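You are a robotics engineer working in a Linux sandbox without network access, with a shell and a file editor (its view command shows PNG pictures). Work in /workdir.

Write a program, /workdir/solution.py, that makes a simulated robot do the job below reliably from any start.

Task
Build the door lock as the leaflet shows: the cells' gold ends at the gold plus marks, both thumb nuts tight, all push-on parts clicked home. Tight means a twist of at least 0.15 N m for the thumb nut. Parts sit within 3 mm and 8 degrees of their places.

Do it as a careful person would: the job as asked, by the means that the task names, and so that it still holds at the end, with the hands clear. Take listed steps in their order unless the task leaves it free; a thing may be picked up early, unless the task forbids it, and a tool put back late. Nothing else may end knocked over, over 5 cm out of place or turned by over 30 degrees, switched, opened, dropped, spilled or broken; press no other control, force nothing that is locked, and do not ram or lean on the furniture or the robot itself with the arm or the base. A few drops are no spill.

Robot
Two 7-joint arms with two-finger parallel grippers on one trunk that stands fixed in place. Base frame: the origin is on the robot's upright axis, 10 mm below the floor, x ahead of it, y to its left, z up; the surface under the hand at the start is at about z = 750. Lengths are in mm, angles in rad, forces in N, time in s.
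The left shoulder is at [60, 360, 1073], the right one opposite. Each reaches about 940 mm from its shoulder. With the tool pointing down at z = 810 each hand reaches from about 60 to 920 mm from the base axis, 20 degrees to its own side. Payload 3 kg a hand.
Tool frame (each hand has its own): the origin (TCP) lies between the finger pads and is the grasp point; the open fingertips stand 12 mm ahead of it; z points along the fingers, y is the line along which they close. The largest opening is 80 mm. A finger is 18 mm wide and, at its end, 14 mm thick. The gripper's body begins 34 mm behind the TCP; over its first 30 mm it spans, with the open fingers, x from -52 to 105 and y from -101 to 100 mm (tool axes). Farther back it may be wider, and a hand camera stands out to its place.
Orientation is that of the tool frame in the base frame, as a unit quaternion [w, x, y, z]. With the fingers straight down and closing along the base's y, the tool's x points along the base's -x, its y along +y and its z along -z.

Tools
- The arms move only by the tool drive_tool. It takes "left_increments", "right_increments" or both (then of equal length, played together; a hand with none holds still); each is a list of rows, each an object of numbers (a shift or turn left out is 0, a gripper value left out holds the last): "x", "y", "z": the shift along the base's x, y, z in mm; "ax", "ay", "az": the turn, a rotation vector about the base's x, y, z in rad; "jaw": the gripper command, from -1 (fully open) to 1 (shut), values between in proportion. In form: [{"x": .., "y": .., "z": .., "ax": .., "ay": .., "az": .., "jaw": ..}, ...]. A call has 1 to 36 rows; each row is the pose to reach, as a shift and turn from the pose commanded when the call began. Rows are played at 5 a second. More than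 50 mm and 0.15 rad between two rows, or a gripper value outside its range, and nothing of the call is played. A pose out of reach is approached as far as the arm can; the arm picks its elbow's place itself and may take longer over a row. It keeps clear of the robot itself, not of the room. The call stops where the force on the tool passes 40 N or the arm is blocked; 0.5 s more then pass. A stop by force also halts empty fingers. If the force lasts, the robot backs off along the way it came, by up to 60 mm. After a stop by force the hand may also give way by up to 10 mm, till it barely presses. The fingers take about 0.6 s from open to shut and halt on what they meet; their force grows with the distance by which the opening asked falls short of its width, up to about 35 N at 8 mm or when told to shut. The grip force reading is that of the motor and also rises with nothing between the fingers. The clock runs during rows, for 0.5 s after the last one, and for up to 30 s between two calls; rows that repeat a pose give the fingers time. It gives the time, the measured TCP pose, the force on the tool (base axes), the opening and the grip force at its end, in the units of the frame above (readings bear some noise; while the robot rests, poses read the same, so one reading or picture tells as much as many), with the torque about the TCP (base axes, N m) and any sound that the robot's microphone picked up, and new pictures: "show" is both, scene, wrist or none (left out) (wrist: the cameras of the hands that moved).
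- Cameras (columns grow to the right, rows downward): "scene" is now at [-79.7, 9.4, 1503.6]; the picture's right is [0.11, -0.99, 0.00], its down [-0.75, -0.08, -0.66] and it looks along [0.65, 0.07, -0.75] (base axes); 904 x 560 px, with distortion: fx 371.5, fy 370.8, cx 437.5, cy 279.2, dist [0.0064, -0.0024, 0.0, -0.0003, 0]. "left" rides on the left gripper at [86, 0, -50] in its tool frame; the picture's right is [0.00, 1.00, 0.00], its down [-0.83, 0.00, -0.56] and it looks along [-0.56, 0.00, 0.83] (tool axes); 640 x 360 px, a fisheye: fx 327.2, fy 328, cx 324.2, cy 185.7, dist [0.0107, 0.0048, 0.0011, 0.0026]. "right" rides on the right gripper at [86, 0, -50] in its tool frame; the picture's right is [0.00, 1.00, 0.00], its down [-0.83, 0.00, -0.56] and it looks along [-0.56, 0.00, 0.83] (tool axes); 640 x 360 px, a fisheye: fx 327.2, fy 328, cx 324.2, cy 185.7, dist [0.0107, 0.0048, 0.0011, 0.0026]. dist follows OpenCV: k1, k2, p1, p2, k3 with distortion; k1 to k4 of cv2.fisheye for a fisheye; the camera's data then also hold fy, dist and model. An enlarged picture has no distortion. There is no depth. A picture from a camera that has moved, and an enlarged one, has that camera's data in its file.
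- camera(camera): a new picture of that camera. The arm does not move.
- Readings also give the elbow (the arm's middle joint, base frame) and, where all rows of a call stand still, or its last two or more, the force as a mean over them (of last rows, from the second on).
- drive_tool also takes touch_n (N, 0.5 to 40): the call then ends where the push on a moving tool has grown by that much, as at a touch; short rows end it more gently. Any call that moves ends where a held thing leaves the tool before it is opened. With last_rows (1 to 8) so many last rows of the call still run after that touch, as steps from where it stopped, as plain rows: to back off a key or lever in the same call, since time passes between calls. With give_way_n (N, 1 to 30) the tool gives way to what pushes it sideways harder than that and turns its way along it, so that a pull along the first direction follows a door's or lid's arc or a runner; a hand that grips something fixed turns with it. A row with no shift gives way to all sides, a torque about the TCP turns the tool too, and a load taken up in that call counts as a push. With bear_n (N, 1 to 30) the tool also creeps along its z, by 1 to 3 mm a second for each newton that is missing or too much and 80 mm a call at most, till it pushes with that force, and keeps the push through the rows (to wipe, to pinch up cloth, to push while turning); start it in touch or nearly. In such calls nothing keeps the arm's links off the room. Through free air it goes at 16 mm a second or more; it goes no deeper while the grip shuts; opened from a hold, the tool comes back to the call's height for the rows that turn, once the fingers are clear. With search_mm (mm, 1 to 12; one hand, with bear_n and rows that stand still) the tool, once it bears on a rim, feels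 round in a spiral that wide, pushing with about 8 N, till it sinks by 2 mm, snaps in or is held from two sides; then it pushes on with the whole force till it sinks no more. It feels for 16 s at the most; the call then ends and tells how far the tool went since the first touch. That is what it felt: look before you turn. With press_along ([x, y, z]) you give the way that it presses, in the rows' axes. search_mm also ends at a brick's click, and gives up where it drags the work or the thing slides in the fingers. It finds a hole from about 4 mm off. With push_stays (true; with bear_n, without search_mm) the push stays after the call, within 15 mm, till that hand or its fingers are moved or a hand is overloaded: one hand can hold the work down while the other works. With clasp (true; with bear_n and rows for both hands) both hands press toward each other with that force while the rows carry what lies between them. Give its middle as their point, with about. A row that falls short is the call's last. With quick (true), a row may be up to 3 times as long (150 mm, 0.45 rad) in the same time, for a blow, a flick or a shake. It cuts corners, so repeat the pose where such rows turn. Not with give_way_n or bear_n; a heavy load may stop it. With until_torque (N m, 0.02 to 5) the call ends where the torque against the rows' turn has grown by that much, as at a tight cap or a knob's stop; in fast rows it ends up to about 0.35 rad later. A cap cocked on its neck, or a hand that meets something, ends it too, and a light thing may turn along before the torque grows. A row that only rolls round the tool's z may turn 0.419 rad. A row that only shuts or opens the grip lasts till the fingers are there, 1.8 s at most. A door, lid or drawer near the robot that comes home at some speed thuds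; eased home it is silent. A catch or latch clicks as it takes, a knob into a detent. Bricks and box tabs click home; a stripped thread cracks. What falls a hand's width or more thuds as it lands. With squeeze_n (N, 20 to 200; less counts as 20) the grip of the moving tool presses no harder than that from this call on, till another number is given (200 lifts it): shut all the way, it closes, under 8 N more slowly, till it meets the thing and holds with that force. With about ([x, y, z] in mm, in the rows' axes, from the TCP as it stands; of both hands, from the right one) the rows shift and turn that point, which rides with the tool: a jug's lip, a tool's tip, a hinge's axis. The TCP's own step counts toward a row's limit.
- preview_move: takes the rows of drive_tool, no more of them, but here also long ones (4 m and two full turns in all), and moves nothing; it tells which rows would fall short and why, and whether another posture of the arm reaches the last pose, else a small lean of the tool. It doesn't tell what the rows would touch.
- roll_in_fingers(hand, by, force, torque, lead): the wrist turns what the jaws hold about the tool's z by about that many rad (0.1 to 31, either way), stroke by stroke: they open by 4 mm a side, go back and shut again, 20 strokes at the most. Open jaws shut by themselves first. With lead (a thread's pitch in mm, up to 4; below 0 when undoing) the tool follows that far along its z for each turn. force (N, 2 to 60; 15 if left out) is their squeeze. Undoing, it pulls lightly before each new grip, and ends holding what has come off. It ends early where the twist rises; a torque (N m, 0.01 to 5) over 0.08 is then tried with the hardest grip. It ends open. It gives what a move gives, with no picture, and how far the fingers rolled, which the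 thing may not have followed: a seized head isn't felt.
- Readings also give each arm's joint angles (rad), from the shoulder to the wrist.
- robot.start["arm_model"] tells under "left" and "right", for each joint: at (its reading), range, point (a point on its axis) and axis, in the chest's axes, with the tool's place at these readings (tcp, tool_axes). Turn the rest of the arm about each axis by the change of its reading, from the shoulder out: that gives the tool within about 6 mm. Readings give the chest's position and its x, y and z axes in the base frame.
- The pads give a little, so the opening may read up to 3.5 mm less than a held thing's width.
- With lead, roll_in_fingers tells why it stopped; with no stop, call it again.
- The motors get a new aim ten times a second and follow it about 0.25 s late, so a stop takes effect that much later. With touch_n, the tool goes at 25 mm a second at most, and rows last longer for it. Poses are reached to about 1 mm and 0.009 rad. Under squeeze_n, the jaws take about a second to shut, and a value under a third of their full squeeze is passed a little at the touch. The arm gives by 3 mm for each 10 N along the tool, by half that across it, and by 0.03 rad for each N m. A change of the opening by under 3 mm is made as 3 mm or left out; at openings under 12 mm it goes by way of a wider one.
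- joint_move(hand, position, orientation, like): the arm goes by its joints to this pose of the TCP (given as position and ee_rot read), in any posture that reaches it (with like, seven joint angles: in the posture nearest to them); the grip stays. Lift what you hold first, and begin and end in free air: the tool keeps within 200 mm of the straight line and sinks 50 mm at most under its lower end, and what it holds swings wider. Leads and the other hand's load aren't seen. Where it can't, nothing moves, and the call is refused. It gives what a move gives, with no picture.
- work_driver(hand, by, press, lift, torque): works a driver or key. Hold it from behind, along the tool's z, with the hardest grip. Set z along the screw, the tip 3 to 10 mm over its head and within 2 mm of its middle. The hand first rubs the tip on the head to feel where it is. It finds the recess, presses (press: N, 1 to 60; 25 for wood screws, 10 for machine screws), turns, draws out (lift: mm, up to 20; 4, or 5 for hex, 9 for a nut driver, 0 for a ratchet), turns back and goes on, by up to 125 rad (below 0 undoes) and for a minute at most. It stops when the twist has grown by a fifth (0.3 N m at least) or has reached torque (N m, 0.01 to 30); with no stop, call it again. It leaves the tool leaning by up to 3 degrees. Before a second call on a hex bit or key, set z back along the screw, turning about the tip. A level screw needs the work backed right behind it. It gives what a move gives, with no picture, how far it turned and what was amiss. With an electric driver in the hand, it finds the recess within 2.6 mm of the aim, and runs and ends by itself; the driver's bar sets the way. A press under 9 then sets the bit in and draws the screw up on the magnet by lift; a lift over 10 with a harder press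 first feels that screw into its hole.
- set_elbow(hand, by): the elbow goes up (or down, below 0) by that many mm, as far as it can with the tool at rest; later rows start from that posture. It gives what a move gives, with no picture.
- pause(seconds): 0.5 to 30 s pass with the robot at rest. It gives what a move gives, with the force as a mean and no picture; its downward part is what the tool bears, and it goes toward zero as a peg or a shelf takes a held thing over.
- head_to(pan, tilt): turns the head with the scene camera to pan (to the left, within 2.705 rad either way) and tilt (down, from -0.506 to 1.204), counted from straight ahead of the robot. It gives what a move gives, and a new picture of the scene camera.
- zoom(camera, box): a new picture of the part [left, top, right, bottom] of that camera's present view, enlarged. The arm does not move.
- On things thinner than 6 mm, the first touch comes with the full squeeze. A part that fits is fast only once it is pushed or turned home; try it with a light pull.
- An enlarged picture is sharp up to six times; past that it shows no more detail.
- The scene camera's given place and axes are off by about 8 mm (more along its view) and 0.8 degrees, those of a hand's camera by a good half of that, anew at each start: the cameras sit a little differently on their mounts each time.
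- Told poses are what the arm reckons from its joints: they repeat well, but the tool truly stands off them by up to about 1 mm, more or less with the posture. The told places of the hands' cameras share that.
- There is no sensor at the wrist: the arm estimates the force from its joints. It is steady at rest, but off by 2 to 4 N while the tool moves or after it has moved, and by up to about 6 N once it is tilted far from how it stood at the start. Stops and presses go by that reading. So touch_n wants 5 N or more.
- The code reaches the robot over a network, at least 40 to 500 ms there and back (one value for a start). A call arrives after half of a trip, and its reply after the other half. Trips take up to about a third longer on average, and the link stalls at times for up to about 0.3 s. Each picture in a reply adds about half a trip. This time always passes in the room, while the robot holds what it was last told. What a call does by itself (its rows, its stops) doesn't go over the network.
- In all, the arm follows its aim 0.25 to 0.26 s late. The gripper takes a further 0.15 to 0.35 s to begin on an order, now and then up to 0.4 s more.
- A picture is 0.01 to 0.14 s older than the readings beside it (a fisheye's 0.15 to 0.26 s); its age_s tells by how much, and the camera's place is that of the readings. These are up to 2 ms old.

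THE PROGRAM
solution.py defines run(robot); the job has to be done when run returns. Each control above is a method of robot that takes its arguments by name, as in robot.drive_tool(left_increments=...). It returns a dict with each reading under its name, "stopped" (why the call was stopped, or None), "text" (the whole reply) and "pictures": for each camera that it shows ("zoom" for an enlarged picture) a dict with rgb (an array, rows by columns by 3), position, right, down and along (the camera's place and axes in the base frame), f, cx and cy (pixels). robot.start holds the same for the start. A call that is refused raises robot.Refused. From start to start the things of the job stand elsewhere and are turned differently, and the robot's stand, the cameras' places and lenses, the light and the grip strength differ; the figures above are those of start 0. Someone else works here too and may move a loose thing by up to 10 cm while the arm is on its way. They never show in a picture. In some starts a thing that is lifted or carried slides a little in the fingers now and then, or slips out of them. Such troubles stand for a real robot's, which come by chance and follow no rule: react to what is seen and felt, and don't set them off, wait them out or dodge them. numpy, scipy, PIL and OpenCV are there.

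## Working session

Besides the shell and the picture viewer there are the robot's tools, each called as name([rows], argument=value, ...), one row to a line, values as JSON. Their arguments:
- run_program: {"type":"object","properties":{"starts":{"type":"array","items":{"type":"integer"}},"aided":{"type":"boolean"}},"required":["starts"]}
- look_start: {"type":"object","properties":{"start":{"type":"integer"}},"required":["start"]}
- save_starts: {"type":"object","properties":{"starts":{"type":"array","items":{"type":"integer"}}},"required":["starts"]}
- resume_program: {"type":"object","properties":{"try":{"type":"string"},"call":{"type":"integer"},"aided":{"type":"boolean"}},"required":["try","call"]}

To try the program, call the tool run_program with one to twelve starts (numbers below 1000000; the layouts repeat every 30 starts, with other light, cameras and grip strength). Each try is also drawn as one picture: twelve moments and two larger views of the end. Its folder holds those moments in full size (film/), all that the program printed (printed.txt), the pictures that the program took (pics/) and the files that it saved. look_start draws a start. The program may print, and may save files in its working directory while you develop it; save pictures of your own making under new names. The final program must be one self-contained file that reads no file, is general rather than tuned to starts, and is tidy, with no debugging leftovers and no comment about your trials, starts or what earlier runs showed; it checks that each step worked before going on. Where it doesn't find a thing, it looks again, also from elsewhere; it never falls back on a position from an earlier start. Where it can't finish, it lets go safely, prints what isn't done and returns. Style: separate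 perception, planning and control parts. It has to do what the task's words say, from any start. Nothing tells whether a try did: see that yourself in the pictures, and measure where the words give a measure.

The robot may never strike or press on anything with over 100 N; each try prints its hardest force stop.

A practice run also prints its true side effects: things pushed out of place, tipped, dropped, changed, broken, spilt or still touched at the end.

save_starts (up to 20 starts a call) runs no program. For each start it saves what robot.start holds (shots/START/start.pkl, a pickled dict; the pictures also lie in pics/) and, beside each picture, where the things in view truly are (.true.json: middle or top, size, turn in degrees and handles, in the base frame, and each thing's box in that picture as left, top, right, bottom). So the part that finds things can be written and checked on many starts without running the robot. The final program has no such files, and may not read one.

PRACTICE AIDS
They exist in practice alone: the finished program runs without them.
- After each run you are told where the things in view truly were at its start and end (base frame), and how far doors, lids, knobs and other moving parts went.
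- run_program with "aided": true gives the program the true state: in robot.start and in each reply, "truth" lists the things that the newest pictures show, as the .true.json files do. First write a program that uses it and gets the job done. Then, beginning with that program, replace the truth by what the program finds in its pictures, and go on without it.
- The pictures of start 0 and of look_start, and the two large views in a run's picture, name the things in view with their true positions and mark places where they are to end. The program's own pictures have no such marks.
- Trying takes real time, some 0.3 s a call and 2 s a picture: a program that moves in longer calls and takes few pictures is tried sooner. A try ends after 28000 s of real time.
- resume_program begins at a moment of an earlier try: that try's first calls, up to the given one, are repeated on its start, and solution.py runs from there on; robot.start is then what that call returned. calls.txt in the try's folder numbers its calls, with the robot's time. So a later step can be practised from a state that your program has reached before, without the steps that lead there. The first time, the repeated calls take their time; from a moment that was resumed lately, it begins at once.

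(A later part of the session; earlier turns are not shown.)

View /tmp/m.png

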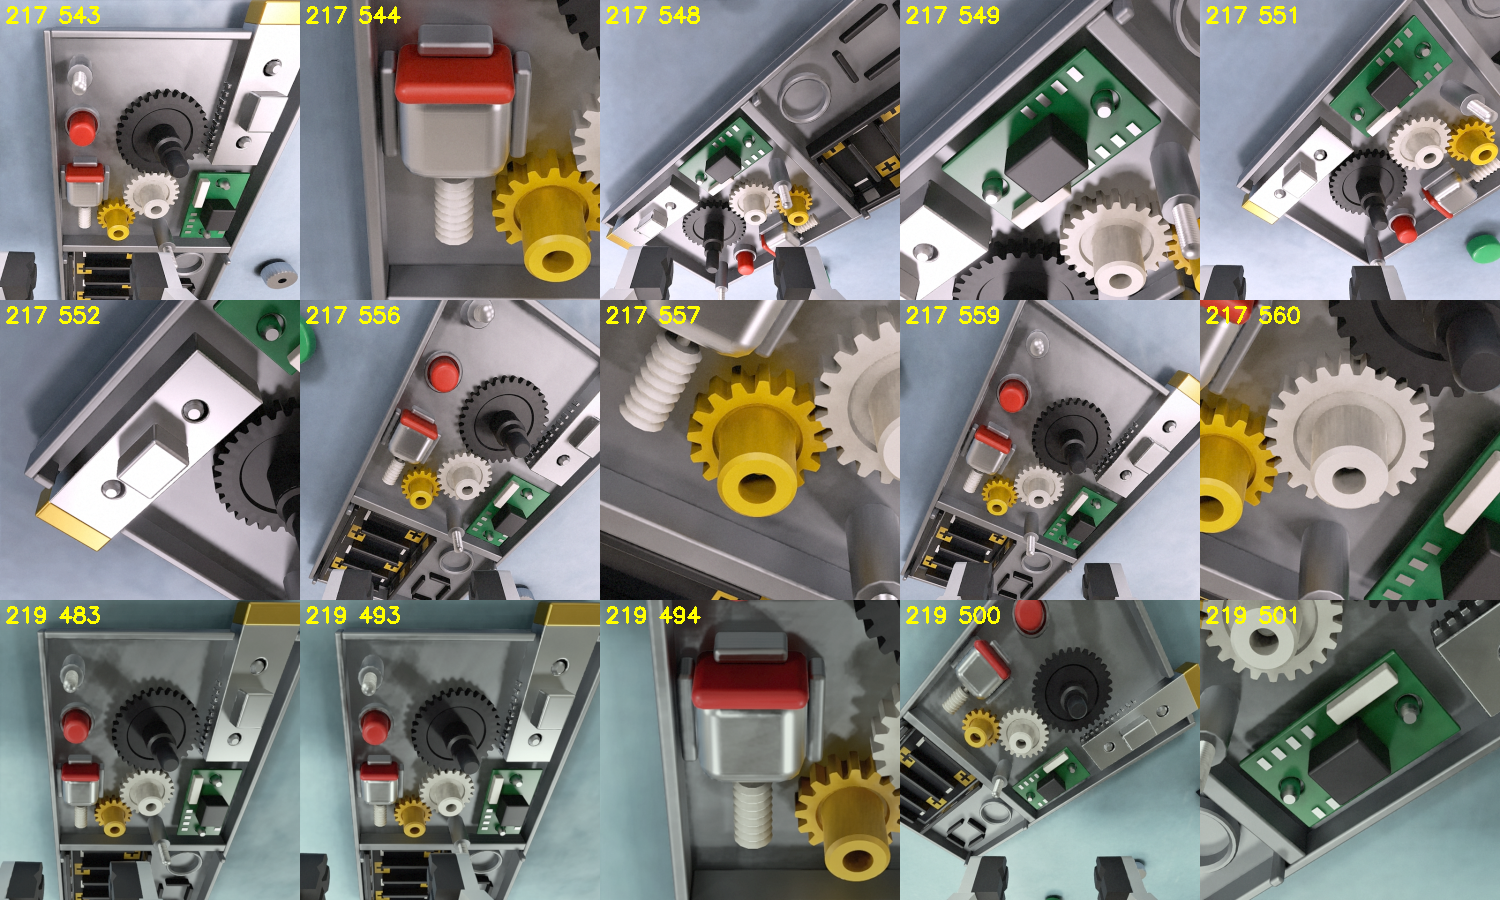

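View /tmp/e.png

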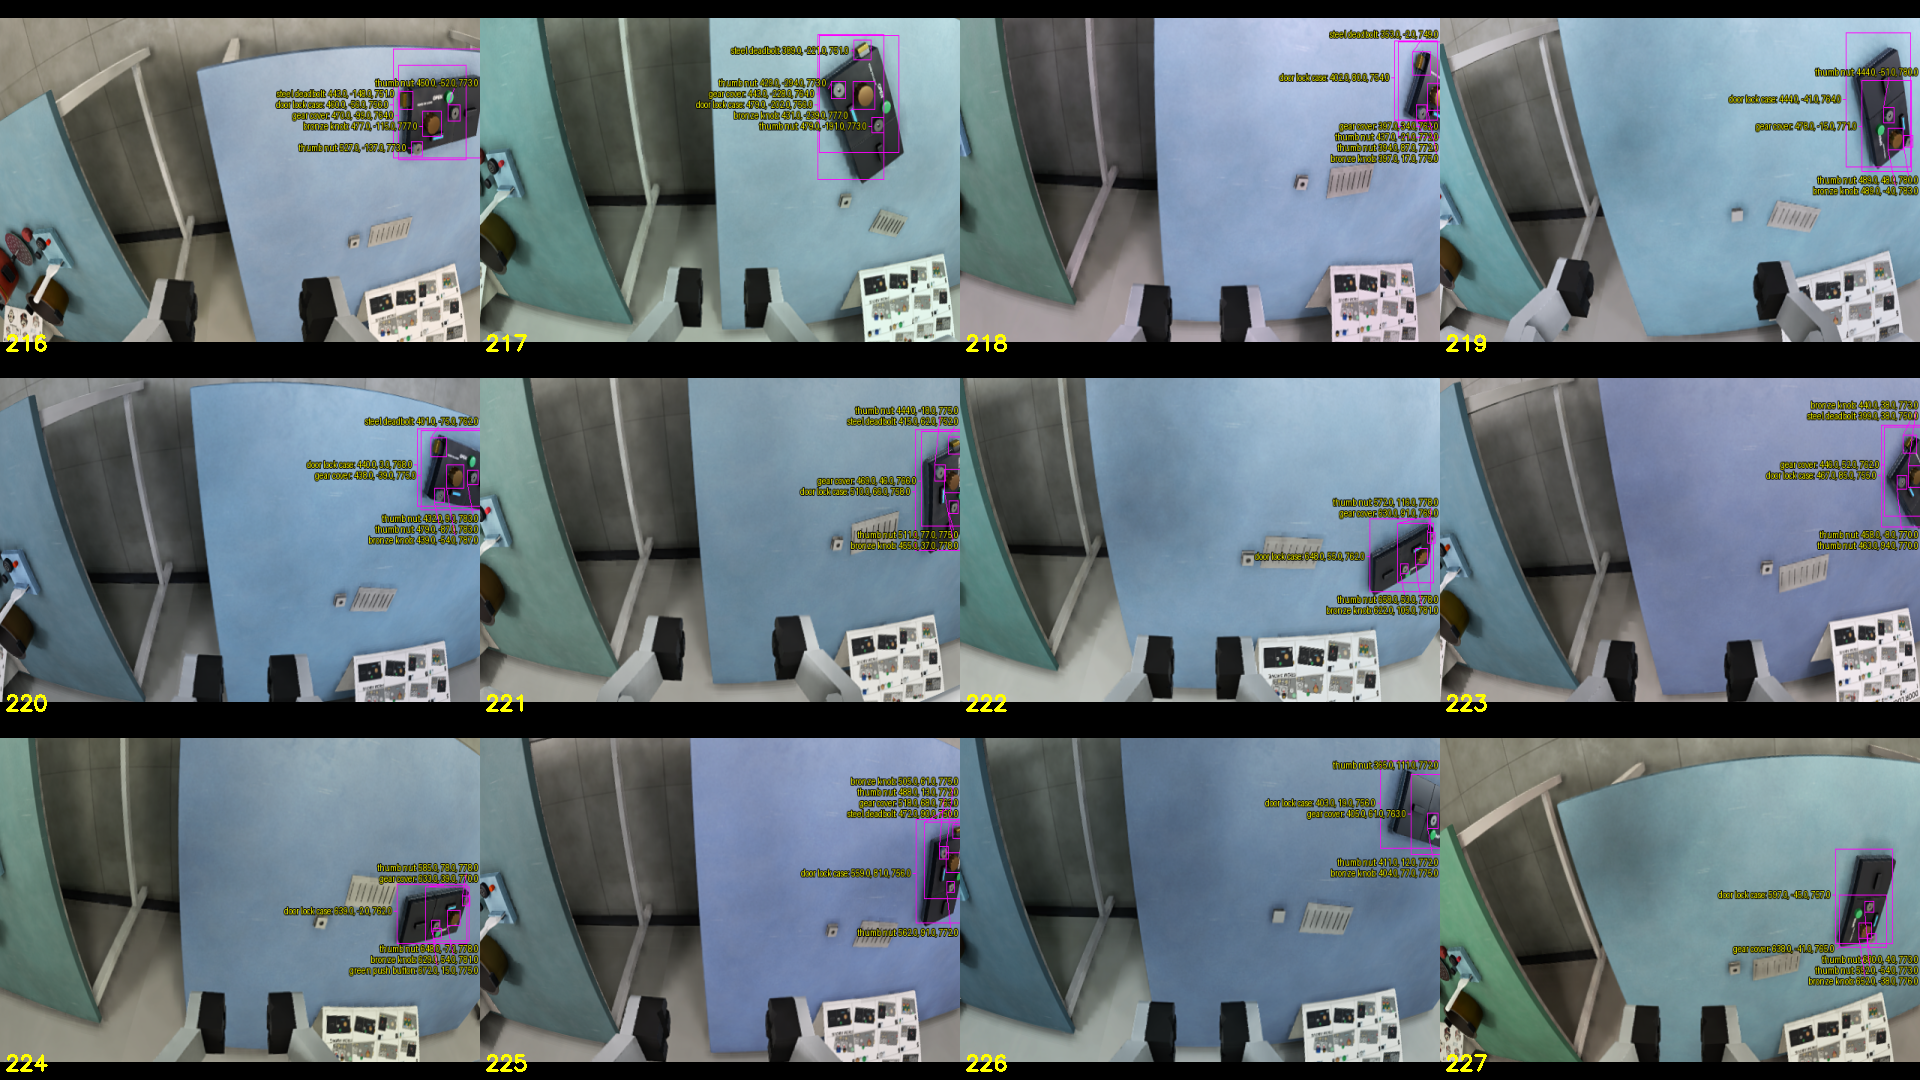

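```bash
cd /workdir && for d in runs/049_start*; do echo "${d: -3} drops=$(grep -c -E 'left the tool|slipped out' $d/printed.txt) slid=$(grep -c 'slid in' $d/printed.txt) grips=$(grep -c 'did not close' $d/printed.txt) touch=$(grep -c 'changed by as much' $d/printed.txt) | $(tail -1 $d/printed.txt)"; done; cat runs/049_start*/printed.txt | grep -v -E 'left the tool|did not close|is built|did not go home|changed by as much' | cut -c1-200; cmp solution.py dev/solution_049.py && echo final
```

```text
216 drops=0 slid=0 grips=0 touch=0 | The door lock is built.
217 drops=2 slid=0 grips=1 touch=1 | The door lock is built.
218 drops=2 slid=0 grips=1 touch=0 | The door lock is built.
219 drops=2 slid=0 grips=0 touch=0 | The door lock is built.
220 drops=0 slid=0 grips=0 touch=0 | The door lock is built.
221 drops=0 slid=0 grips=0 touch=0 | The door lock is built.
222 drops=0 slid=0 grips=0 touch=0 | The door lock is built.
223 drops=2 slid=0 grips=0 touch=0 | The door lock is built.
224 drops=1 slid=0 grips=1 touch=0 | The door lock is built.
225 drops=0 slid=0 grips=0 touch=0 | The door lock is built.
226 drops=1 slid=0 grips=0 touch=0 | The door lock is built.
227 drops=2 slid=0 grips=0 touch=0 | The door lock is built.
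Setback in fitting the black gear: the black gear is not where it was
final
```

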